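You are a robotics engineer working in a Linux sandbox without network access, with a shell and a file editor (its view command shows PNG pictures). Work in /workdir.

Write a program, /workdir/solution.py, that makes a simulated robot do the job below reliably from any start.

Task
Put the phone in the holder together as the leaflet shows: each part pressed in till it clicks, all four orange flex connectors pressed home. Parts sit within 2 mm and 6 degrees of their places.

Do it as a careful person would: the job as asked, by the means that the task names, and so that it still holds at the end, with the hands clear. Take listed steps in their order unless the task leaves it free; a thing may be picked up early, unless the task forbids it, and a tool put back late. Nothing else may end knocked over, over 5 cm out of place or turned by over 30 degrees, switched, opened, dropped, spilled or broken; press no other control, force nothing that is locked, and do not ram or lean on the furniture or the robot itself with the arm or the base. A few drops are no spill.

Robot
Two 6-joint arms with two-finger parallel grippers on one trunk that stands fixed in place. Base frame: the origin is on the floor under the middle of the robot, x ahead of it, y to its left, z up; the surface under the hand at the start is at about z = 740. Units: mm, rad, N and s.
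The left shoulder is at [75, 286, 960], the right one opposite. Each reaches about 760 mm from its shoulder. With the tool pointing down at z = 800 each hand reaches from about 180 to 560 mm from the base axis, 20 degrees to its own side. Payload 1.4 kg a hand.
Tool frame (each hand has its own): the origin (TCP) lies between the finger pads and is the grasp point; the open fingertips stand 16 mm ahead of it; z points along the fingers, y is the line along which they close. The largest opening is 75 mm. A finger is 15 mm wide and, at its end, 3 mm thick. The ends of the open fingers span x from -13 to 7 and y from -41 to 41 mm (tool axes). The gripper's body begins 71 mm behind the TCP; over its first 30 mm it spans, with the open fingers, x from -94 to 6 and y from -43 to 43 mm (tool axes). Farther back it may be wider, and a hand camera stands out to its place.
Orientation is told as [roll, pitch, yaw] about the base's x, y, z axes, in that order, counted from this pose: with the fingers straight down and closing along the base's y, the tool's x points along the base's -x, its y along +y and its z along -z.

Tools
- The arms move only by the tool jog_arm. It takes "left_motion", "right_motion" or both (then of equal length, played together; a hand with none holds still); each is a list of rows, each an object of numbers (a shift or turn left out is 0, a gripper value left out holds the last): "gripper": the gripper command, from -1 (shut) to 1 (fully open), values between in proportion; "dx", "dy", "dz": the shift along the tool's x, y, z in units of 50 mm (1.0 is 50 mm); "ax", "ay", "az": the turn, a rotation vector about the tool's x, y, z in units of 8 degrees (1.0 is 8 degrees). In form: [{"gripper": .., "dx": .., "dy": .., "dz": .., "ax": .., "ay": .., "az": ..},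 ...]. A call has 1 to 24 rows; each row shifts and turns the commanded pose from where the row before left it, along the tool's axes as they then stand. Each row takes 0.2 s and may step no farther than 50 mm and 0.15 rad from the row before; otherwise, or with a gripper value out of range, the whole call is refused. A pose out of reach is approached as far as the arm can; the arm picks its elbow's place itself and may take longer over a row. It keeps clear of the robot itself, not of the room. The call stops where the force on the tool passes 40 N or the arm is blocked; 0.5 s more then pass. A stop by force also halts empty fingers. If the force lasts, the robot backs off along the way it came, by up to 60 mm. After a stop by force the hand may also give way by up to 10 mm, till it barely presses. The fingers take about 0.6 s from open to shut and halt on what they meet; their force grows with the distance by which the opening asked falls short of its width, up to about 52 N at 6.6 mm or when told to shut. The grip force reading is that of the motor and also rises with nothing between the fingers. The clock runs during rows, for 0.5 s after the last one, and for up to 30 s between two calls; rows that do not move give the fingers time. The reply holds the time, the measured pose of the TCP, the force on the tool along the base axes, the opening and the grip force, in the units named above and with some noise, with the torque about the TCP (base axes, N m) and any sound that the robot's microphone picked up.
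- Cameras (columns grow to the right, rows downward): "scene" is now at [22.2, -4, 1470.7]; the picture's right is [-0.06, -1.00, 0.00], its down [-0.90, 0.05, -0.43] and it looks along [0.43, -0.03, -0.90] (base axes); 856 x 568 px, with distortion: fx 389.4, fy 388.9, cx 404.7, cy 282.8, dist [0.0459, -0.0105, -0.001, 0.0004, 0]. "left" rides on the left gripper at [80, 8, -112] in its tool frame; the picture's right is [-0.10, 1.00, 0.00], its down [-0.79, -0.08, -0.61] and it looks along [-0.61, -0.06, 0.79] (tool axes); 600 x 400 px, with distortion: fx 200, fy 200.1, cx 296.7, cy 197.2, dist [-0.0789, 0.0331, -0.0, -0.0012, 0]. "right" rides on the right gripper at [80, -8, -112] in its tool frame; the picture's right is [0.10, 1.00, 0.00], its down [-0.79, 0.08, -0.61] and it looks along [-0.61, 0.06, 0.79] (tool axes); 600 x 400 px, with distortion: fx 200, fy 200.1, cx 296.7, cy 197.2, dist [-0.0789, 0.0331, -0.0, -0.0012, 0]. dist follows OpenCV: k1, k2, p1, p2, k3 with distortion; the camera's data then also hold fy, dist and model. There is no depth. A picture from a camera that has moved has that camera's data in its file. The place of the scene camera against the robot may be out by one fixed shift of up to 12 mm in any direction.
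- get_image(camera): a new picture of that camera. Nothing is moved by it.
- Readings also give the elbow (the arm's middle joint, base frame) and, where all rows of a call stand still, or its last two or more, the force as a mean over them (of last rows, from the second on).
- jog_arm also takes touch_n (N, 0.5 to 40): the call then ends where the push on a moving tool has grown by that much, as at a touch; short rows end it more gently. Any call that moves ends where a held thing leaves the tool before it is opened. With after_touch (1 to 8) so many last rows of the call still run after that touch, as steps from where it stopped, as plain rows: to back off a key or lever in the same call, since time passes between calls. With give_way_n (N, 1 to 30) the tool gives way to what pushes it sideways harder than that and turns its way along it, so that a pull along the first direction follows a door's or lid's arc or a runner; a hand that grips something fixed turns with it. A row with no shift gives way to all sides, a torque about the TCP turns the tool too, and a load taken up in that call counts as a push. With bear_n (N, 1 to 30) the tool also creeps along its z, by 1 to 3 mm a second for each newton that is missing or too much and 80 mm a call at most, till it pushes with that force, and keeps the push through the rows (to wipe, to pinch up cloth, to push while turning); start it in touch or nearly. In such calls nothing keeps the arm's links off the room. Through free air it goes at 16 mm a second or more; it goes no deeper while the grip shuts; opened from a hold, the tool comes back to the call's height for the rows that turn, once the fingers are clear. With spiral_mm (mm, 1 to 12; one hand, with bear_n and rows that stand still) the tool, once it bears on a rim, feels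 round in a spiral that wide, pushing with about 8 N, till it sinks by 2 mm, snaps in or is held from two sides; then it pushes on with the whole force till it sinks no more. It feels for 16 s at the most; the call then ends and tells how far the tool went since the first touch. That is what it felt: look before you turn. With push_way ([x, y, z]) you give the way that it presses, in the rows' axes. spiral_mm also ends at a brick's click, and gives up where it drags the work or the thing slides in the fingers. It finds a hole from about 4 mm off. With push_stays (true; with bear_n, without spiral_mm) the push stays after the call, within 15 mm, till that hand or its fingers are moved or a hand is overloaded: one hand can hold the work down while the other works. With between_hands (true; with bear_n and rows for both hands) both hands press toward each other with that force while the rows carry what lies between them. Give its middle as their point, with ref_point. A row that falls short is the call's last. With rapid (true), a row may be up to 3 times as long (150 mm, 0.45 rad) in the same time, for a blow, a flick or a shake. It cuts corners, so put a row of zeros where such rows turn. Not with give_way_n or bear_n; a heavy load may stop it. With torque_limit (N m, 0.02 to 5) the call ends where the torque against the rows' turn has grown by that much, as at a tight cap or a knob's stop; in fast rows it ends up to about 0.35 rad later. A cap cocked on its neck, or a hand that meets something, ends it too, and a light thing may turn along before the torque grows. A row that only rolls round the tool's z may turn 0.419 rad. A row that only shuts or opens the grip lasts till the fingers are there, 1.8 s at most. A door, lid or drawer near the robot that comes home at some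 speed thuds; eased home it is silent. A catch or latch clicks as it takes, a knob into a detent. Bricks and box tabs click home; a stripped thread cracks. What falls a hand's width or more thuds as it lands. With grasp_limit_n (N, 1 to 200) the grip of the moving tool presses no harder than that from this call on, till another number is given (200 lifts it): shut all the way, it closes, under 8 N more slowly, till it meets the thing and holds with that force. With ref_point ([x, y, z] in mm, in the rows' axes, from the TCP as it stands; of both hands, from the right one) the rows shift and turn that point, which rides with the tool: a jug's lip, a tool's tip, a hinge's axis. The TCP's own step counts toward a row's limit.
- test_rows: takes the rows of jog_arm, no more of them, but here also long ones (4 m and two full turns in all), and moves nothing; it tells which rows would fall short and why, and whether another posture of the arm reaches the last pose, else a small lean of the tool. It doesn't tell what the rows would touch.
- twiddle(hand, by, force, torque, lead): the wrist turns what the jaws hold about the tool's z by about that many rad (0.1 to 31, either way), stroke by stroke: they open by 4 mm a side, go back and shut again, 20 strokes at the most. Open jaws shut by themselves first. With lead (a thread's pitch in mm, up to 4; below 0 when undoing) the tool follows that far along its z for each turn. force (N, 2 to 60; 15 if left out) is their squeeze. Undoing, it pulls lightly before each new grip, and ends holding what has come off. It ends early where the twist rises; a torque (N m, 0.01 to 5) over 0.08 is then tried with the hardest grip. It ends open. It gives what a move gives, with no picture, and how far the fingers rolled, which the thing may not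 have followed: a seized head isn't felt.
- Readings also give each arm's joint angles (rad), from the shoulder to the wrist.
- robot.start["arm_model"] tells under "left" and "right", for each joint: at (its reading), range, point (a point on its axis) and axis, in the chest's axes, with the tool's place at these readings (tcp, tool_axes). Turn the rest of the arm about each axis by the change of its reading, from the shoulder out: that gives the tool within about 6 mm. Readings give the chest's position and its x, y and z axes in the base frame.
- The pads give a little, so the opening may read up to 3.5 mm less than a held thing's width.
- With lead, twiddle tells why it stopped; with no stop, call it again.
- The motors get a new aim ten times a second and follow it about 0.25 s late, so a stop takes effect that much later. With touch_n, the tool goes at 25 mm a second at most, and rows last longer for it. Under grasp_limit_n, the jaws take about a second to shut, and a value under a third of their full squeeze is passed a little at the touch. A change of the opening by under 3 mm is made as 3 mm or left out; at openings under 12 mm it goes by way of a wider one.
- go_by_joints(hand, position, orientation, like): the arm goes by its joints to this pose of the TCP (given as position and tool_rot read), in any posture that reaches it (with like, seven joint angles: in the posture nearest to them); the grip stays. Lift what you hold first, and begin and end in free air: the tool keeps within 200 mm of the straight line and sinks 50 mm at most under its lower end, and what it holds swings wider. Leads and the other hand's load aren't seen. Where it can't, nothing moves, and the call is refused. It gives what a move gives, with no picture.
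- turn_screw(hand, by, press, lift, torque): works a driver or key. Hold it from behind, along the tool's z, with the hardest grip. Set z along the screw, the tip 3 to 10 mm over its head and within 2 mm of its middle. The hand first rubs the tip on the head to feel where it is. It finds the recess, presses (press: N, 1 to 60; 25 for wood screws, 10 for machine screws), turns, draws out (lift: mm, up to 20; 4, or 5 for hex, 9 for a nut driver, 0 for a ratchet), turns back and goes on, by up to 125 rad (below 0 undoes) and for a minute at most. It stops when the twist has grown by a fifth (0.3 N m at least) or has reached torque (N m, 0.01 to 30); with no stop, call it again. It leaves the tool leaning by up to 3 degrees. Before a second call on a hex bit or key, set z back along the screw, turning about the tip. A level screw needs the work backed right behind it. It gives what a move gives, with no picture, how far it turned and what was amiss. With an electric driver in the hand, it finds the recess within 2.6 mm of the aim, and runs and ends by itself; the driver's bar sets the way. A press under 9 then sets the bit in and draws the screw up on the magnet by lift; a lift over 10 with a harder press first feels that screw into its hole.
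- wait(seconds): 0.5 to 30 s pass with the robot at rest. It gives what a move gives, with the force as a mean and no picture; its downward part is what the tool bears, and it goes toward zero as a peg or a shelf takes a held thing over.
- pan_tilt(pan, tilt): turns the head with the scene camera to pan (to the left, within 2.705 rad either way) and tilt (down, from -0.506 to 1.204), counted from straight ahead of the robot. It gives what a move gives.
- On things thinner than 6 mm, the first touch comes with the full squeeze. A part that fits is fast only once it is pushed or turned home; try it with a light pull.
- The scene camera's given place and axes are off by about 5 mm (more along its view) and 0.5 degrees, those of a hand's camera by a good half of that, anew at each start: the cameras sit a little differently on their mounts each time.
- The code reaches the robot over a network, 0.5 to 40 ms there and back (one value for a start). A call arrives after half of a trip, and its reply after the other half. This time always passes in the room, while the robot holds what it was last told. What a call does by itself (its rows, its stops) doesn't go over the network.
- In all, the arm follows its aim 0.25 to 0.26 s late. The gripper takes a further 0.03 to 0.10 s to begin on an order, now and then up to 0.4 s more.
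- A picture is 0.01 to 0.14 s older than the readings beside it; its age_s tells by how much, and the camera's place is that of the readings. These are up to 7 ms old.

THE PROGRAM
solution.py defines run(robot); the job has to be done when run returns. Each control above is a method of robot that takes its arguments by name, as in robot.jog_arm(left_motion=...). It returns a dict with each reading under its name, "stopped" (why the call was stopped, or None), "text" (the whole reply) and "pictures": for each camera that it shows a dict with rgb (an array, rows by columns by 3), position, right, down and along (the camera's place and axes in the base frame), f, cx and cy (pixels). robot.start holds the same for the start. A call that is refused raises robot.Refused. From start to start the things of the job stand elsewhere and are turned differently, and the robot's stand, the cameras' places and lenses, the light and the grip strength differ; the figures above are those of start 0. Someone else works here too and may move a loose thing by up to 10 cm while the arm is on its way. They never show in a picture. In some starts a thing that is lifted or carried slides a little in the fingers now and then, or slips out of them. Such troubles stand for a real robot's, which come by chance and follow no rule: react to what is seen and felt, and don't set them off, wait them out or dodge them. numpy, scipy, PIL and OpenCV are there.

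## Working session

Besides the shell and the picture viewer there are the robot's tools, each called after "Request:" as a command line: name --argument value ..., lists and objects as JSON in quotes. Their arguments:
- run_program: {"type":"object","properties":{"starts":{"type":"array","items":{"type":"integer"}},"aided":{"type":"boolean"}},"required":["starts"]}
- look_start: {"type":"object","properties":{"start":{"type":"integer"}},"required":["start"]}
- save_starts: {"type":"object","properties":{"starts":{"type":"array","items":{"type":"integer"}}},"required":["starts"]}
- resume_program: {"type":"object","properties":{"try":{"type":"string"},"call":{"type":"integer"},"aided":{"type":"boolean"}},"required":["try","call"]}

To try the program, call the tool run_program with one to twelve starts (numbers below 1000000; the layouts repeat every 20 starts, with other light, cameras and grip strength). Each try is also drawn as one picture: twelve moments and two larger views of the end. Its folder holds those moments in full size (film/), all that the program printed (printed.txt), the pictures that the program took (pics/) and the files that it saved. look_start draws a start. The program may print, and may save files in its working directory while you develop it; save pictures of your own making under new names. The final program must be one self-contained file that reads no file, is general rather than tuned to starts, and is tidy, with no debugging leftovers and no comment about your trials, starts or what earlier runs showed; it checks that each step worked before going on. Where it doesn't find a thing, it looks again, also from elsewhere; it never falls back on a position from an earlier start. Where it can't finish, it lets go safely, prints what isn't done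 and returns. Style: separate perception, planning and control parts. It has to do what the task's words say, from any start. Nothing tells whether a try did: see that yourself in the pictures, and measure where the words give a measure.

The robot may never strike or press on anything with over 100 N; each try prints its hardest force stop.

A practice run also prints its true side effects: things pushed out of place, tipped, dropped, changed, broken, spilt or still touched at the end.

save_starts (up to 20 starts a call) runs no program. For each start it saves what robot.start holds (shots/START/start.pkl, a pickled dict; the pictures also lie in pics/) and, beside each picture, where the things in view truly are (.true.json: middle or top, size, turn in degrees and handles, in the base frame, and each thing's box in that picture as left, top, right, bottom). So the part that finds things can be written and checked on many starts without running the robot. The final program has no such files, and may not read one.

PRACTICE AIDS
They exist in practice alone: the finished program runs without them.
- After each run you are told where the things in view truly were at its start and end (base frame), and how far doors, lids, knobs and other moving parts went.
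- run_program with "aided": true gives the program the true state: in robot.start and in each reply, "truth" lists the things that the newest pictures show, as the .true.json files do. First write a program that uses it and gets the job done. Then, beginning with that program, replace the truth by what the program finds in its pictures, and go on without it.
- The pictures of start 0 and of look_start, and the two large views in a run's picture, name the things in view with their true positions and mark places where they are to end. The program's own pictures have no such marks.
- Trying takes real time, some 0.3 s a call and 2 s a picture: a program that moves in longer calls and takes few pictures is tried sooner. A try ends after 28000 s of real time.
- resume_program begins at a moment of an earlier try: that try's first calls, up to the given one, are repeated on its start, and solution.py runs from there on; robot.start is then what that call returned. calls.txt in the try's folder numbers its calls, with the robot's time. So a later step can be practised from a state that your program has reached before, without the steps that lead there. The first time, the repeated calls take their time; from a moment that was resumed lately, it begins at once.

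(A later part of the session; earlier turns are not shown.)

View /tmp/l.png

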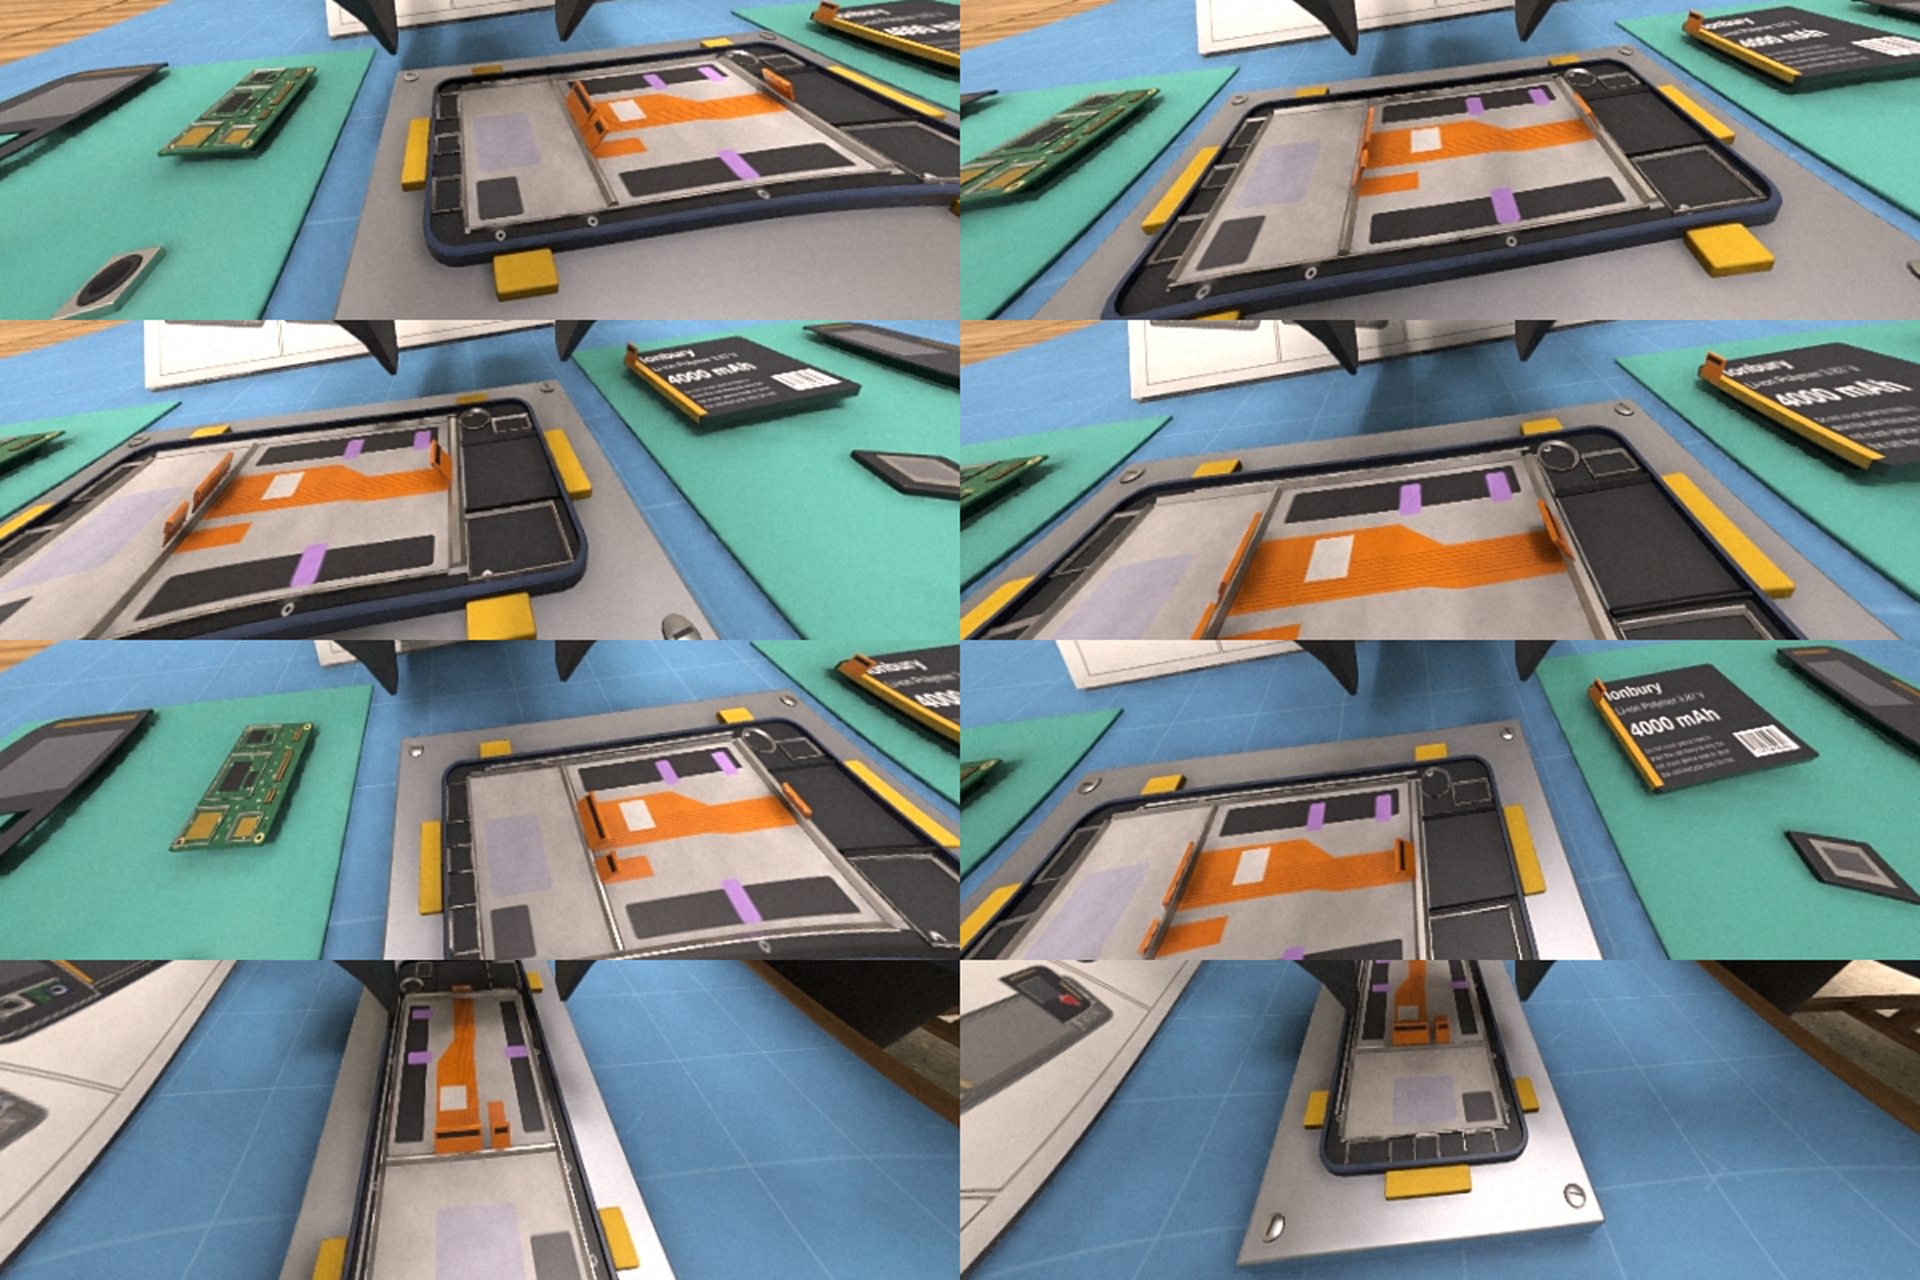

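```bash
cd /workdir && cat > dev/geo.py <<'E'
import numpy as np, cv2, pickle
from scipy.spatial.transform import Rotation as Rot
def orth(R):
    u,_,vt=np.linalg.svd(R); return u@vt
def campose(pic):
    return orth(np.array([pic['right'],pic['down'],pic['along']]).T), np.array(pic['position'],float)
def intr(pic): return np.r_[pic['f'],pic['fy'],pic['cx'],pic['cy'],pic['dist'][:4]]
def proj_c(X,k):
    z=np.maximum(X[...,2],1e-3); x=X[...,0]/z; y=X[...,1]/z; r2=x*x+y*y
    g=1+k[4]*r2+k[5]*r2*r2
    return np.stack([k[0]*(x*g+2*k[6]*x*y+k[7]*(r2+2*x*x))+k[2], k[1]*(y*g+k[6]*(r2+2*y*y)+2*k[7]*x*y)+k[3]],-1)
def proj(P,R,t,k): return proj_c((P-t)@R,k)
def rays(uv,k):
    K=np.array([[k[0],0,k[2]],[0,k[1],k[3]],[0,0,1]])
    n=cv2.undistortPointsIter(np.asarray(uv,float).reshape(-1,1,2),K,np.array(k[4:8]),None,None,(3,50,1e-9)).reshape(-1,2)
    return np.c_[n,np.ones(len(n))]
def rectify(img,R,t,k,xr,yr,z,res,interp=cv2.INTER_CUBIC):
    # rows: x descending, cols: y descending
    xs=np.arange(xr[1],xr[0],-res); ys=np.arange(yr[1],yr[0],-res)
    X,Y=np.meshgrid(xs,ys,indexing='ij'); P=np.stack([X,Y,np.zeros_like(X)+z],-1)
    C=(P-t)@R; uv=proj_c(C,k).astype(np.float32)
    ok=(C[...,2]>5)&(uv[...,0]>1)&(uv[...,0]<img.shape[1]-2)&(uv[...,1]>1)&(uv[...,1]<img.shape[0]-2)
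    out=cv2.remap(img,uv[...,0],uv[...,1],interp); out[~ok]=0
    return out,ok,uv
E
cat > dev/sfm.py <<'E'
import sys; sys.path.insert(0,'/workdir/dev')
from geo import *
log=[]
for r in ['005','006','007']:
    log+=[l for l in pickle.load(open(f'/workdir/runs/{r}_start6/log.pkl','rb')) if l['tag']!='leaf']
print(len(log))
sift=cv2.SIFT_create(contrastThreshold=0.015)
F=[]
gm=np.ones((400,600),np.uint8); cv2.fillPoly(gm,[np.array([[130,400],[130,250],[232,162],[260,162],[260,400]]),np.array([[335,400],[335,162],[365,162],[470,260],[470,400]]),np.array([[130,260],[470,260],[470,400],[130,400]])],0)
for l in log:
    pic=l['pic']; R,t=campose(pic); k=intr(pic)
    g=cv2.cvtColor(pic['rgb'],cv2.COLOR_RGB2GRAY)
    xr=(t[0]-130,min(t[0]+170,520)); yr=(t[1]-170,t[1]+170); res=0.35
    im,ok,uv=rectify(g,R,t,k,xr,yr,752,res)
    sc=np.sqrt(np.abs(np.gradient(uv[...,0],axis=0)*np.gradient(uv[...,1],axis=1)-np.gradient(uv[...,0],axis=1)*np.gradient(uv[...,1],axis=0)))/res
    m=ok&(cv2.remap(gm,uv[...,0],uv[...,1],0)>0)&(sc>0.7)
    m=cv2.erode(m.astype(np.uint8),np.ones((9,9)))
    kp,de=sift.detectAndCompute(im,m)
    keep=[i for i,q in enumerate(kp) if 2.5<q.size<22]
    pts=np.array([kp[i].pt for i in keep],np.float32); ang=np.array([kp[i].angle for i in keep]); de=de[keep]
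    UV=cv2.remap(uv,pts[None,:,0],pts[None,:,1],cv2.INTER_LINEAR)[0]
    W=np.c_[xr[1]-pts[:,1]*res,yr[1]-pts[:,0]*res]
    de=np.sqrt(de/de.sum(1,keepdims=True))
    F.append((UV,W,de,ang))
print([len(f[0]) for f in F])
M={}
for i in range(len(F)):
  for j in range(i):
    a,b=F[i],F[j]
    D=np.linalg.norm(a[1][:,None]-b[1][None],axis=2)
    S=np.sqrt(np.maximum(2-2*a[2]@b[2].T,0)); S[D>22]=2; S[np.abs((a[3][:,None]-b[3][None]+180)%360-180)>25]=2
    o=np.argsort(S,1)[:,:2]; r=np.arange(len(S))
    g=(S[r,o[:,0]]<0.45)&(S[r,o[:,0]]<0.8*S[r,o[:,1]])&(np.argmin(S,0)[o[:,0]]==r)
    ii=r[g]; jj=o[g,0]
    if len(ii)<10: continue
    H,inl=cv2.findHomography(a[1][ii],b[1][jj],cv2.RANSAC,2.0)
    if inl is None or inl.sum()<9: continue
    inl=inl.ravel()>0; M[i,j]=(ii[inl],jj[inl])
print(len(M),sum(len(m[0]) for m in M.values()))
pickle.dump((log,F,M),open('/workdir/dev/sfm.pkl','wb'))
E
time python3 dev/sfm.py
cat > dev/ba.py <<'E'
import sys; sys.path.insert(0,'/workdir/dev')
from geo import *
import scipy.sparse as sp, scipy.sparse.linalg as sla
log,F,M=pickle.load(open('/workdir/dev/sfm.pkl','rb'))
par={}
def find(a):
    while par.setdefault(a,a)!=a: par[a]=par[par[a]]; a=par[a]
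    return a
key=lambda i,a:(i,tuple(F[i][0][a].round(2)))
for (i,j),(ii,jj) in M.items():
    for a,b in zip(ii,jj): par[find(key(i,a))]=find(key(j,b))
T={}
for a in list(par): T.setdefault(find(a),[]).append(a)
T=[t for t in T.values() if len(t)>=3 and len({a[0] for a in t})>=len(t)-1]
ci=np.array([a[0] for t in T for a in t]); pi=np.array([n for n,t in enumerate(T) for a in t]); uv=np.array([a[1] for t in T for a in t],float)
R0=np.array([campose(l['pic'])[0] for l in log]); t0=np.array([campose(l['pic'])[1] for l in log]); k0=intr(log[0]['pic'])
side=np.array([l['side']=='right' for l in log]).astype(int)
d=np.einsum('nij,nj->ni',R0[ci],rays(uv,k0)); W=t0[ci]+d*((752-t0[ci,2])/d[:,2])[:,None]
P=np.array([W[pi==n].mean(0) for n in range(len(T))]); R=R0.copy(); t=t0.copy(); K=np.array([k0,k0])
print(len(T),len(uv))
nc=len(log); npnt=len(P)
def res(R,t,P,K): return proj_c(np.einsum('nij,ni->nj',R[ci],P[pi]-t[ci]),K[side[ci]].T)-uv
for it in range(40):
    r=res(R,t,P,K); e=np.linalg.norm(r,axis=1); s=max(0.5,8*0.7**it); w=1/np.sqrt(1+(e/s)**2)
    rows=[];cols=[];vals=[]; n=len(uv)
    def add(J,c):
        for a in range(2): rows.append(np.arange(n)*2+a); cols.append(c); vals.append(J[:,a]*w)
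    for a in range(3):
        v=np.zeros(3); v[a]=1e-5
        add((res(Rot.from_rotvec(v).as_matrix()@R,t,P,K)-r)/1e-5,ci*6+a)
        J=(res(R,t+v,P,K)-r)/1e-5; add(J,ci*6+3+a); add(-J,nc*6+pi*3+a)
    for a in range(8):
        v=np.zeros(8); v[a]=1e-6; add((res(R,t,P,K+v)-r)/1e-6,nc*6+npnt*3+side[ci]*8+a)
    N=nc*6+npnt*3+16
    J=sp.csr_matrix((np.concatenate(vals),(np.concatenate(rows),np.concatenate(cols))),shape=(2*n,N))
    free=float(sys.argv[1])
    pw=np.r_[np.tile([0.3/0.1]*3+[0.3/8]*3,nc),np.tile([0,0,0.3/(30 if it>10 else 5)],npnt)+1e-4,np.tile(0.3/np.array([2,2,2,2,.01,.01,.002,.002])/free,2)]
    pr=np.r_[np.c_[Rot.from_matrix(R@R0.transpose(0,2,1)).as_rotvec(),t-t0].ravel(),((P-[0,0,752])*[0,0,1]).ravel(),(K-k0).ravel()]
    H=(J.T@J+sp.diags(pw**2)).tocsc(); g=J.T@(r*w[:,None]).ravel()+pw**2*pr
    dx=-sla.spsolve(H+1e-6*sp.diags(H.diagonal()),g)
    c=dx[:nc*6].reshape(-1,6); R=Rot.from_rotvec(c[:,:3]).as_matrix()@R; t=t+c[:,3:]; P=P+dx[nc*6:-16].reshape(-1,3); K=K+dx[-16:].reshape(2,8)
print('med',np.median(e),np.mean(e<1)); print(K.round(4))
pickle.dump((R,t,P,K,ci,pi,uv,e),open('/workdir/dev/ba.pkl','wb'))
E
time python3 dev/ba.py 1;  python3 dev/ba.py 0.001
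```

```text
74
[614, 589, 704, 754, 654, 639, 975, 1069, 1154, 1333, 1253, 1109, 1200, 1326, 1411, 978, 887, 958, 567, 758, 367, 626, 423, 697, 944, 408, 841, 444, 609, 821, 977, 945, 899, 939, 797, 763, 739, 808, 751, 913, 1036, 1098, 542, 561, 546, 627, 566, 308, 246, 230, 294, 258, 250, 542, 368, 426, 441, 460, 425, 204, 258, 342, 160, 246, 300, 430, 421, 653, 546, 582, 555, 830, 566, 506]
791 35977
1658 10221
med 0.28121212155294445 0.8263379317092261
[[ 1.998037e+02  2.000372e+02  2.962510e+02  1.964125e+02 -7.860000e-02
   3.320000e-02  5.000000e-04 -1.100000e-03]
 [ 1.987366e+02  1.971181e+02  2.975265e+02  1.986798e+02 -7.720000e-02
   3.080000e-02 -6.000000e-04 -8.000000e-04]]
1658 10221
med 0.2823795228615997 0.8260444183543685
[[ 2.000001e+02  2.001000e+02  2.966999e+02  1.972000e+02 -7.890000e-02
   3.310000e-02  0.000000e+00 -1.200000e-03]
 [ 2.000000e+02  2.001000e+02  2.967000e+02  1.972000e+02 -7.890000e-02
   3.310000e-02 -0.000000e+00 -1.200000e-03]]/workdir/dev/sfm.py:15: RuntimeWarning: overflow encountered in multiply
  sc=np.sqrt(np.abs(np.gradient(uv[...,0],axis=0)*np.gradient(uv[...,1],axis=1)-np.gradient(uv[...,0],axis=1)*np.gradient(uv[...,1],axis=0)))/res
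/workdir/dev/sfm.py:15: RuntimeWarning: invalid value encountered in subtract
  sc=np.sqrt(np.abs(np.gradient(uv[...,0],axis=0)*np.gradient(uv[...,1],axis=1)-np.gradient(uv[...,0],axis=1)*np.gradient(uv[...,1],axis=0)))/res
/workdir/dev/sfm.py:15: RuntimeWarning: overflow encountered in subtract
  sc=np.sqrt(np.abs(np.gradient(uv[...,0],axis=0)*np.gradient(uv[...,1],axis=1)-np.gradient(uv[...,0],axis=1)*np.gradient(uv[...,1],axis=0)))/res

real	1m5.570s
user	1m55.159s
sys	0m3.957s

real	2m6.406s
user	2m0.357s
sys	0m3.874s
```

```bash
cd /workdir && cat > dev/lev.py <<'E'
import sys; sys.path.insert(0,'/workdir/dev')
from geo import *
log,F,M=pickle.load(open('/workdir/dev/sfm.pkl','rb'))
R,t,P,K,ci,pi,uv,e=pickle.load(open('/workdir/dev/ba.pkl','rb'))
cnt=np.bincount(pi,e<0.7,len(P)); good=cnt>=5
im=np.full((900,1600,3),255,np.uint8)
for p in P[good]:
    cv2.circle(im,(int(800-(p[1]-150)*2.3),int(300-(p[0]-376)*2.3)),2,tuple(int(v) for v in cv2.applyColorMap(np.uint8([[np.clip((p[2]-735)*8,0,255)]]),cv2.COLORMAP_JET)[0,0]),-1)
    cv2.circle(im,(int(800-(p[1]-150)*2.3),int(760-(p[2]-750)*6)),1,(0,0,0),-1)
cv2.imwrite('/tmp/l.png',im)
for i,l in enumerate(log):
    R0,t0=campose(l['pic']); s=l['side']; p=np.array(l['state'][s+'_position'])
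    tcp=t[i]+R[i]@R0.T@(p-t0)
    print(i,s[0],p.round(0),np.round(l['state'][s+'_tool_rot'],2),'dtcp',(tcp-p).round(1),'drot',np.degrees(Rot.from_matrix(R[i]@R0.T).as_rotvec()).round(1),(e[ci==i]<0.7).sum())
E
python3 dev/lev.py
```

```text
0 l [469. 206. 816.] [ 0.   -0.59  0.01] dtcp [-3.3  3.1 -6.2] drot [ 1.3  2.3 -0.4] 118
1 l [472. 148. 818.] [-0.01 -0.61 -0.  ] dtcp [-2.5  4.7 -6.5] drot [ 1.8  2.3 -0.7] 65
2 l [471.  93. 817.] [-0.01 -0.6  -0.01] dtcp [-1.3  6.5 -6.7] drot [ 2.3  2.1 -0.7] 173
3 l [471.  95. 793.] [ 0.01 -0.56 -0.01] dtcp [-1.2  6.4 -5.8] drot [ 2.3  2.1 -0.7] 172
4 l [467. 152. 789.] [ 0.01 -0.54  0.  ] dtcp [-2.2  5.8 -6.6] drot [ 1.8  2.4 -0.4] 101
5 l [468. 206. 789.] [ 0.01 -0.54  0.  ] dtcp [-3.3  3.4 -6.1] drot [ 1.3  2.4 -0.3] 119
6 l [442. 206. 792.] [ 0.   -0.21 -0.01] dtcp [-3.   1.7 -2. ] drot [ 1.   2.4 -0.7] 236
7 l [441. 149. 791.] [-0.01 -0.21 -0.  ] dtcp [-1.9  4.3 -2.1] drot [ 1.3  2.4 -0.6] 215
8 l [442.  94. 792.] [-0.01 -0.21 -0.  ] dtcp [-1.   6.3 -2.5] drot [ 1.7  2.1 -0.7] 316
9 l [422.  78. 800.] [ 0.   -0.01 -0.01] dtcp [ 2.1  8.7 -1.6] drot [ 1.7  1.8 -0.4] 321
10 l [418. 143. 797.] [0.01 0.01 0.  ] dtcp [-0.6  5.9 -1.6] drot [ 1.3  2.2 -0.3] 273
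11 l [418. 208. 797.] [0.01 0.01 0.  ] dtcp [-2.   2.2 -0.8] drot [ 0.7  2.4 -0.4] 247
12 l [428. 207. 815.] [0.   0.19 0.  ] dtcp [-1.   0.7  1.5] drot [ 0.4  1.9 -0.6] 198
13 l [428. 143. 815.] [ 0.    0.19 -0.  ] dtcp [0.1 3.6 0.7] drot [ 0.9  1.9 -0.6] 237
14 l [428.  78. 815.] [ 0.    0.19 -0.  ] dtcp [ 0.4  5.7 -0.2] drot [ 1.3  1.7 -0.6] 310
15 l [412. 147. 798.] [ 0.   -0.14  0.59] dtcp [-0.4  6.2 -2.1] drot [ 1.2  2.3 -0.5] 178
16 l [412. 209. 794.] [ 0.01 -0.15  0.61] dtcp [-1.7  3.8 -2.5] drot [ 0.7  2.7 -0.4] 121
17 l [433. 314. 798.] [ 0.   -0.05  0.  ] dtcp [-4.  -3.7  0.4] drot [-0.5  2.3 -0.6] 157
18 l [438. 405. 799.] [ 0.01 -0.06  0.01] dtcp [-3.7 -5.7 -0.8] drot [-1.7  2.3 -0.5] 43
19 l [372. 312. 796.] [-0.   -0.04 -0.  ] dtcp [-3.3 -3.4 -1.5] drot [-0.7  2.5 -0.6] 62
20 l [376. 403. 798.] [ 0.01 -0.06  0.01] dtcp [-2.5 -7.7 -1.9] drot [-1.   2.7 -0.5] 19
21 l [313. 311. 797.] [-0.   -0.04 -0.  ] dtcp [-3.2 -4.  -1.9] drot [-0.6  2.3 -0.6] 15
22 l [315. 404. 798.] [ 0.01 -0.06  0.01] dtcp [-2.6 -8.1 -2.3] drot [-1.5  1.7 -0.5] 9
23 r [ 434. -111.  799.] [ 0.   -0.04 -0.  ] dtcp [-4.6 -1.8 -1.3] drot [-1.8  0.7  0.1] 153
24 r [436. -20. 800.] [ 0.01 -0.05  0.01] dtcp [-4.1 -4.7 -3.1] drot [-2.   0.5  0.3] 198
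25 r [ 373. -111.  796.] [-0.   -0.04 -0.01] dtcp [-3.3 -3.9 -3. ] drot [-1.7  0.6  0. ] 62
26 r [375. -21. 799.] [ 0.01 -0.05  0.01] dtcp [-2.8 -5.6 -3.3] drot [-2.2  0.3  0.2] 131
27 r [ 314. -111.  797.] [-0.   -0.04 -0.01] dtcp [-2.4 -4.6 -3.6] drot [-1.8  0.4  0.2] 33
28 r [315. -20. 799.] [ 0.01 -0.05  0.01] dtcp [-0.9 -7.  -4.2] drot [-2.4  0.1  0.2] 44
29 l [418. 206. 791.] [-0.01 -0.59  0.01] dtcp [-2.2  1.7 -6.9] drot [ 1.4  2.5 -0.6] 138
30 l [420. 170. 792.] [-0.01 -0.61 -0.  ] dtcp [-1.5  4.5 -6.9] drot [ 1.8  2.2 -0.5] 155
31 l [420. 141. 792.] [-0.01 -0.61 -0.  ] dtcp [-0.4  5.9 -7. ] drot [ 2.1  2.1 -0.6] 127
32 l [419. 111. 792.] [-0.01 -0.61 -0.  ] dtcp [ 0.6  7.4 -6.8] drot [ 2.3  2.1 -0.6] 111
33 l [419.  76. 792.] [-0.01 -0.61 -0.  ] dtcp [ 1.1  8.4 -7.1] drot [ 2.6  1.9 -0.7] 130
34 l [456.  77. 793.] [-0.01 -0.61  0.02] dtcp [ 0.1  8.3 -6.5] drot [ 2.6  1.9 -0.5] 193
35 l [453. 115. 788.] [ 0.01 -0.59  0.01] dtcp [-0.4  8.1 -7.3] drot [ 2.2  2.2 -0.4] 104
36 l [452. 144. 789.] [ 0.01 -0.59  0.01] dtcp [-1.3  6.  -7.4] drot [ 2.1  2.6 -0.4] 101
37 l [453. 174. 789.] [ 0.01 -0.59  0.01] dtcp [-2.   5.1 -7.3] drot [ 1.7  2.5 -0.3] 136
38 l [452. 208. 788.] [ 0.   -0.59  0.01] dtcp [-2.6  3.8 -6.8] drot [ 1.4  2.5 -0.3] 163
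39 l [442. 207. 793.] [ 0.01 -0.26 -0.  ] dtcp [-3.4  1.6 -2.4] drot [ 1.   2.3 -0.6] 234
40 l [442. 141. 792.] [-0.01 -0.26 -0.01] dtcp [-2.2  4.4 -2.8] drot [ 1.4  2.2 -0.7] 225
41 l [441.  76. 792.] [-0.01 -0.26 -0.01] dtcp [-0.4  7.4 -3.3] drot [ 1.9  2.  -0.7] 306
42 l [369.  61. 790.] [ 0.01 -0.3  -1.56] dtcp [-1.3 11.2 -5.3] drot [ 2.5  1.2 -0.2] 47
43 l [367. 113. 790.] [-0.   -0.29 -1.56] dtcp [-3.6  8.8 -4.2] drot [ 1.8  1.4 -0.2] 50
44 l [366. 162. 790.] [-0.01 -0.29 -1.56] dtcp [-4.7  6.2 -4. ] drot [ 1.8  2.  -0.3] 35
45 l [400. 116. 793.] [-0.01 -0.3  -0.81] dtcp [-2.1  7.2 -4. ] drot [ 1.9  1.9 -0.4] 91
46 l [398. 168. 790.] [-0.   -0.28 -0.79] dtcp [-3.7  4.8 -4. ] drot [ 1.6  2.1 -0.3] 79
47 l [329. 302. 782.] [-0.   -0.64  0.  ] dtcp [-2.9 -3.5 -9.9] drot [ 0.3  3.2 -0.5] 4
48 l [332. 363. 785.] [ 0.   -0.66  0.01] dtcp [-5.6 -6.4 -7.1] drot [-2.2  4.4 -2.7] 3
49 l [332. 419. 785.] [ 0.01 -0.66  0.01] dtcp [ -1.6 -10.3  -9.4] drot [-2.2  1.  -1.2] 5
50 l [381. 301. 785.] [-0.   -0.65 -0.  ] dtcp [-2.3 -3.4 -8.7] drot [-0.3  2.3 -0.9] 7
51 l [383. 363. 786.] [ 0.   -0.66  0.01] dtcp [-3.4 -6.7 -8. ] drot [-0.3  1.7  0. ] 12
52 l [382. 418. 786.] [ 0.01 -0.66  0.01] dtcp [-2.4 -8.9 -8.5] drot [-1.6  1.9 -0.7] 14
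53 l [433. 302. 786.] [-0.   -0.66 -0.01] dtcp [-2.4 -2.6 -7.9] drot [ 0.3  2.6 -0.2] 36
54 l [433. 364. 786.] [ 0.   -0.66  0.01] dtcp [-3.9 -5.1 -7.1] drot [-0.7  2.2 -0.3] 29
55 l [433. 420. 786.] [ 0.01 -0.66  0.01] dtcp [-3.2 -8.  -7.7] drot [-1.5  2.4 -0.6] 28
56 l [484. 301. 786.] [-0.   -0.66 -0.  ] dtcp [-3.8 -2.4 -6.3] drot [ 0.1  2.1 -0.5] 57
57 l [484. 363. 785.] [ 0.   -0.66  0.01] dtcp [-4.4 -4.2 -6.3] drot [-0.5  2.2 -0.3] 56
58 l [484. 418. 786.] [ 0.01 -0.66  0.01] dtcp [-4.2 -7.  -6.7] drot [-1.   2.3 -0.3] 38
59 r [ 329. -126.  784.] [ 0.01 -0.64 -0.01] dtcp [-0.1 -6.6 -7.6] drot [-1.7  0.5  0.4] 11
60 r [329. -64. 784.] [ 0.   -0.65  0.01] dtcp [-0.2 -7.4 -7.7] drot [-2.4  0.2  0.3] 24
61 r [330. -10. 786.] [ 0.   -0.65  0.01] dtcp [ 0.7 -9.5 -7.9] drot [-2.6 -0.2  0.1] 28
62 r [ 379. -128.  782.] [-0.01 -0.64 -0.  ] dtcp [-2.4 -4.7 -7.6] drot [-1.9  0.6  0.2] 26
63 r [380. -64. 786.] [ 0.   -0.65  0.01] dtcp [-2.1 -6.3 -7.2] drot [-2.2  0.4  0.2] 32
64 r [380.  -9. 785.] [ 0.   -0.65  0.01] dtcp [-0.6 -8.5 -8.1] drot [-2.4  0.6  0.2] 29
65 r [ 429. -128.  783.] [-0.01 -0.64 -0.  ] dtcp [-3.9 -4.2 -6.9] drot [-1.8  0.8 -0. ] 49
66 r [431. -64. 786.] [ 0.   -0.65  0.01] dtcp [-3.3 -5.  -7. ] drot [-1.9  0.4  0.2] 79
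67 r [432.  -9. 786.] [ 0.   -0.65  0.01] dtcp [-2.6 -7.6 -7.9] drot [-2.3  1.  -0.7] 87
68 r [ 479. -127.  782.] [-0.01 -0.64 -0.  ] dtcp [-4.8 -3.  -7.2] drot [-1.5  1.2  0.2] 81
69 r [481. -64. 786.] [ 0.   -0.66  0.01] dtcp [-4.6 -3.8 -7. ] drot [-1.9  0.9  0.4] 82
70 r [482.  -9. 786.] [ 0.   -0.65  0.01] dtcp [-4.9 -4.9 -7.3] drot [-2.2  0.8  0.5] 80
71 r [437.  86. 793.] [ 0.01 -0.51  0.28] dtcp [-3.6 -8.1 -8.6] drot [-2.5  0.3  0.2] 92
72 r [435. 132. 793.] [ 0.01 -0.5   0.3 ] dtcp [ -2.8 -10.1  -9. ] drot [-2.3  0.3  0.1] 22
73 r [389. 141. 793.] [-0.01 -0.31  1.39] dtcp [  1.  -13.1  -9.4] drot [-1.8  0.6  0.2] 20
```

View /tmp/l.png

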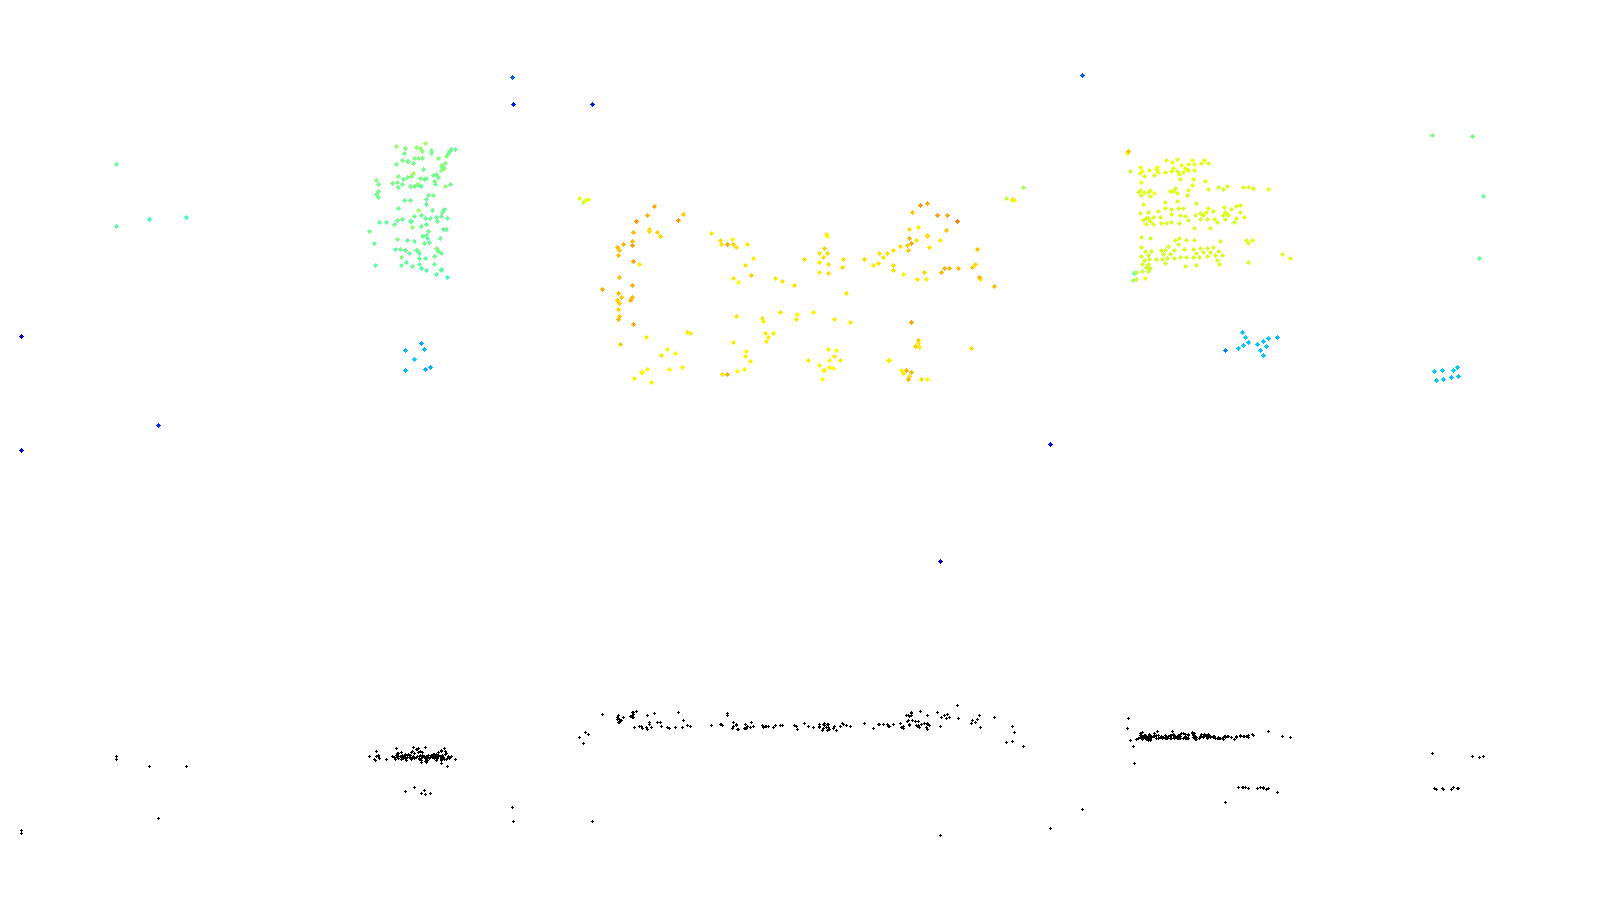

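```bash
cd /workdir && cat > dev/comp.py <<'E'
import sys; sys.path.insert(0,'/workdir/dev')
from geo import *
def composite(log,R,t,xr,yr,z,res,sel=None,power=6,ret_var=False):
    acc=0;W=0;a2=0
    for i,l in enumerate(log):
        if sel is not None and i not in sel: continue
        c=np.array([np.mean(xr),np.mean(yr),z])
        if np.linalg.norm(c-t[i])>260: continue
        im,ok,uv=rectify(l['pic']['rgb'],R[i],t[i],intr(l['pic']),xr,yr,z,res)
        if not ok.any(): continue
        uv=np.clip(uv,-1e3,1e3)
        a,b=np.gradient(uv[...,0]); c_,d=np.gradient(uv[...,1])
        det=np.abs(a*d-b*c_); fr=a*a+b*b+c_*c_+d*d
        smin=np.sqrt(np.maximum(fr-np.sqrt(np.maximum(fr*fr-4*det*det,0)),0)/2)/res
        xs=np.arange(xr[1],xr[0],-res); ys=np.arange(yr[1],yr[0],-res); X,Y=np.meshgrid(xs,ys,indexing='ij')
        cs=(t[i][2]-z)/np.sqrt((X-t[i][0])**2+(Y-t[i][1])**2+(t[i][2]-z)**2)
        w=ok*(uv[...,1]<158)*(smin*cs**2)**power*np.clip(np.minimum(uv[...,1],158-uv[...,1])/8,0,1)
        acc=acc+im*w[...,None]; W=W+w; a2=a2+(im.astype(float)**2)*w[...,None]
    m=acc/(W[...,None]+1e-12)
    if ret_var: return m,(a2/(W[...,None]+1e-12)-m*m).sum(-1)
    return m.astype(np.uint8)
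def ticks(im,xr,yr,res,step=10,o=(0,0)):
    im=cv2.copyMakeBorder(im,18,0,30,0,cv2.BORDER_CONSTANT,value=(255,255,255))
    for y in np.arange(np.ceil((yr[0]-o[1])),yr[1]-o[1]):
        u=int(round((yr[1]-o[1]-y)/res))+30; big=y%step==0
        cv2.line(im,(u,18),(u,10 if big else 15),(0,0,0))
        if big: cv2.putText(im,str(int(y)),(u-8,9),0,0.33,(0,0,0))
    for x in np.arange(np.ceil((xr[0]-o[0])),xr[1]-o[0]):
        v=int(round((xr[1]-o[0]-x)/res))+18; big=x%step==0
        cv2.line(im,(30,v),(22 if big else 27,v),(0,0,0))
        if big: cv2.putText(im,str(int(x)),(0,v+3),0,0.33,(0,0,0))
    return im
E
cat > /tmp/c.py <<'E'
import sys; sys.path.insert(0,'/workdir/dev')
from comp import *
log,F,M=pickle.load(open('/workdir/dev/sfm.pkl','rb'))
R,t,P,K,ci,pi,uv,e=pickle.load(open('/workdir/dev/ba.pkl','rb'))
cnt=np.bincount(pi,e<0.7,len(P)); good=cnt>=6
def plane(m):
    Q=P[good&m]; w=np.ones(len(Q))
    for it in range(30):
        A=np.c_[Q[:,0]-376,Q[:,1]-150,np.ones(len(Q))]; c=np.linalg.lstsq(A*w[:,None],Q[:,2]*w,rcond=None)[0]; r=A@c-Q[:,2]; w=1/np.sqrt(1+(r/0.15)**2)
    print(len(Q),c,np.median(abs(r)),Q.mean(0)); return c
c=plane((abs(P[:,0]-376)<28)&(P[:,1]>105)&(P[:,1]<215))
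plane((P[:,1]<0)&(P[:,1]>-70)&(P[:,0]>385)&(P[:,2]>750)); plane((P[:,1]>300)&(P[:,1]<340)&(P[:,0]>385))
n=np.array([-c[0],-c[1],1]);n/=np.linalg.norm(n); G=Rot.align_vectors([[0,0,1]],[n])[0].as_matrix(); o=np.array([376,150,c[2]])
R=G@R; t=(t-o)@G.T+[376,150,756]; P=(P-o)@G.T+[376,150,756]
pickle.dump((R,t,P),open('/workdir/dev/lev.pkl','wb'))
sel=[i for i in range(len(log)) if (e[ci==i]<0.7).sum()>=19]
xr=(230,480);yr=(-180,480);res=0.35
im=composite(log,R,t,xr,yr,753,res,sel=None)
cv2.imwrite('/tmp/l.png',ticks(im[...,::-1],xr,yr,res,20))
E
python3 /tmp/c.py
```

```text
53 [ 9.18227146e-03 -9.45360064e-04  7.55705328e+02] 0.07257540540274476 [379.17550357 150.78042933 755.73456955]
124 [ 1.38943922e-02 -2.23591357e-03  7.53004593e+02] 0.07144468581645924 [411.52302674 -18.10091227 753.86303952]
93 [1.52613618e-02 4.35213874e-03 7.49100222e+02] 0.1550334551125161 [419.17149342 315.80102863 750.60375096]
```

View /tmp/l.png

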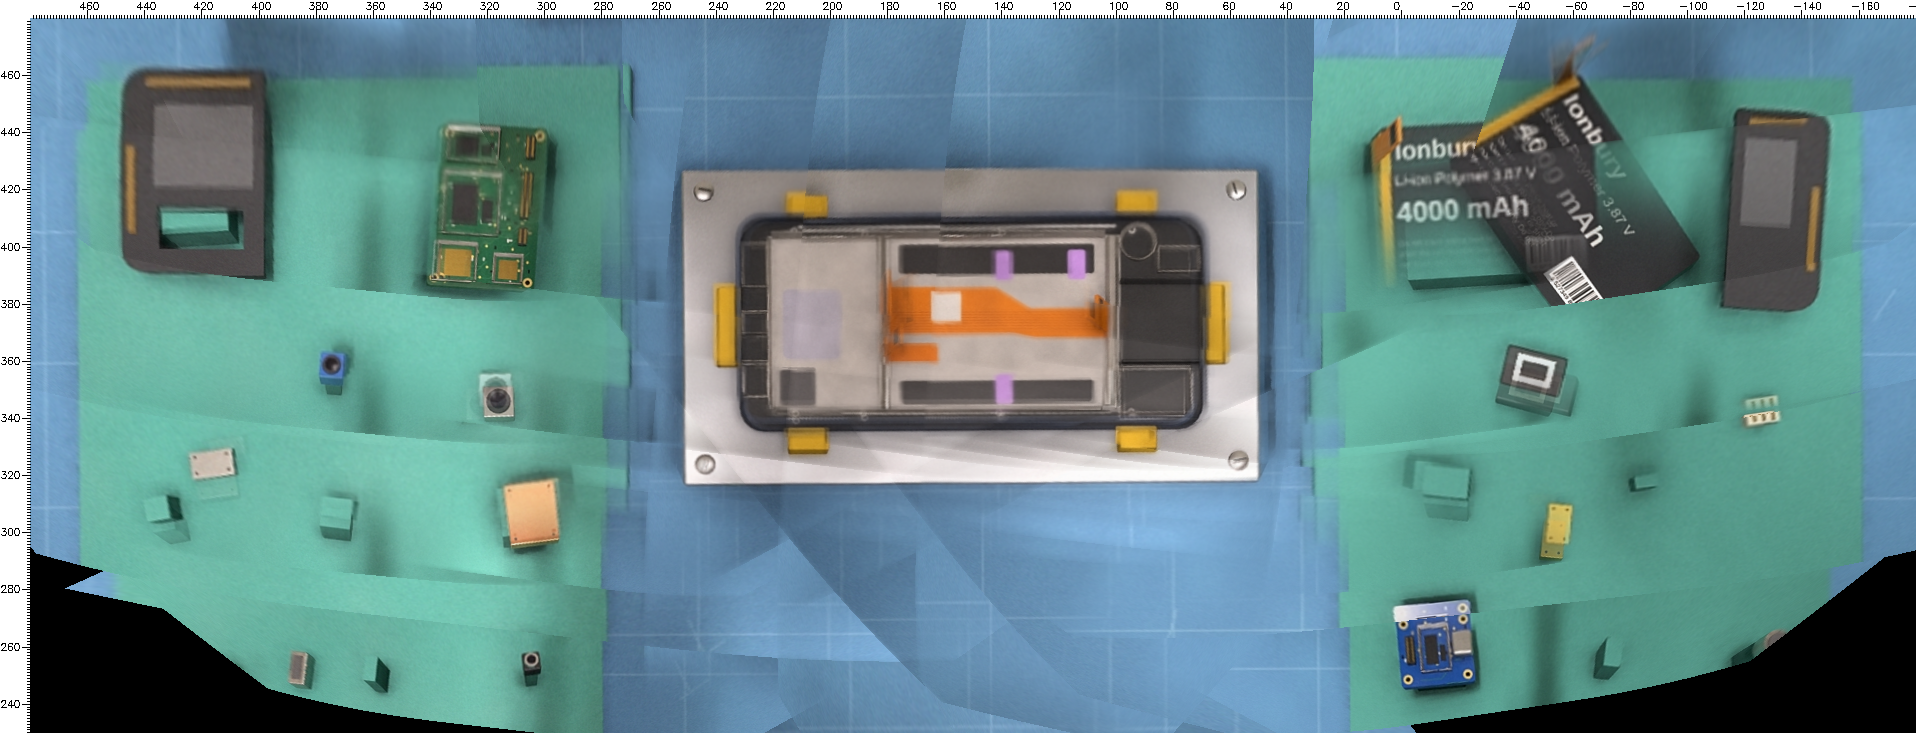

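```bash
cd /workdir && cat > /tmp/c.py <<'E'
import sys; sys.path.insert(0,'/workdir/dev')
from comp import *
log,F,M=pickle.load(open('/workdir/dev/sfm.pkl','rb'))
R,t,P=pickle.load(open('/workdir/dev/lev.pkl','rb'))
sel=[i for i,l in enumerate(log) if l['tag']=='phone']
xr=(316,432);yr=(45,256);res=0.22
zs=np.arange(748,762.1,0.5); V=[];C=[]
hp=[]
for l in log:
    l2=dict(l); l2['pic']=dict(l['pic']); g=np.log(l['pic']['rgb'].astype(np.float32)+20); l2['pic']['rgb']=g-cv2.GaussianBlur(g,(0,0),6); hp.append(l2)
for z in zs:
    m,v=composite(hp,R,t,xr,yr,z,res,sel=sel,power=1,ret_var=True); V.append(cv2.GaussianBlur(v,(0,0),3))
    C.append(composite(log,R,t,xr,yr,z,res,sel=sel,power=5))
pickle.dump((zs,np.float32(V),np.array(C),xr,yr,res),open('/tmp/sweep.pkl','wb'))
E
time python3 /tmp/c.py; cat > /tmp/d.py <<'E'
import sys; sys.path.insert(0,'/workdir/dev')
from comp import *
zs,V,C,xr,yr,res=pickle.load(open('/tmp/sweep.pkl','rb'))
k=V.argmin(0); im=np.take_along_axis(C,k[None,...,None],0)[0]
im=C[list(zs).index(757)]
h=cv2.applyColorMap(np.uint8(k*255/(len(zs)-1)),cv2.COLORMAP_JET)
bar=cv2.applyColorMap(np.uint8(np.repeat(np.arange(len(zs)),30)*255/(len(zs)-1))[None].repeat(15,0),cv2.COLORMAP_JET); h[-15:,:bar.shape[1]]=bar
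for i,z in enumerate(zs[::2]): cv2.putText(h,str(int(z)),(i*60,h.shape[0]-3),0,0.4,(0,0,0))
f=lambda a,s:ticks(cv2.resize(a,None,fx=s,fy=s,interpolation=cv2.INTER_CUBIC),xr,yr,res/s,10,(374,150))
cv2.imwrite('/tmp/l.png',f(np.uint8(255*(im[...,::-1]/255.)**0.7),2)); cv2.imwrite('/tmp/p.png',f(h,1.3))
E
python3 /tmp/d.py
```

```text
real	2m11.013s
user	1m54.512s
sys	0m21.947s
```

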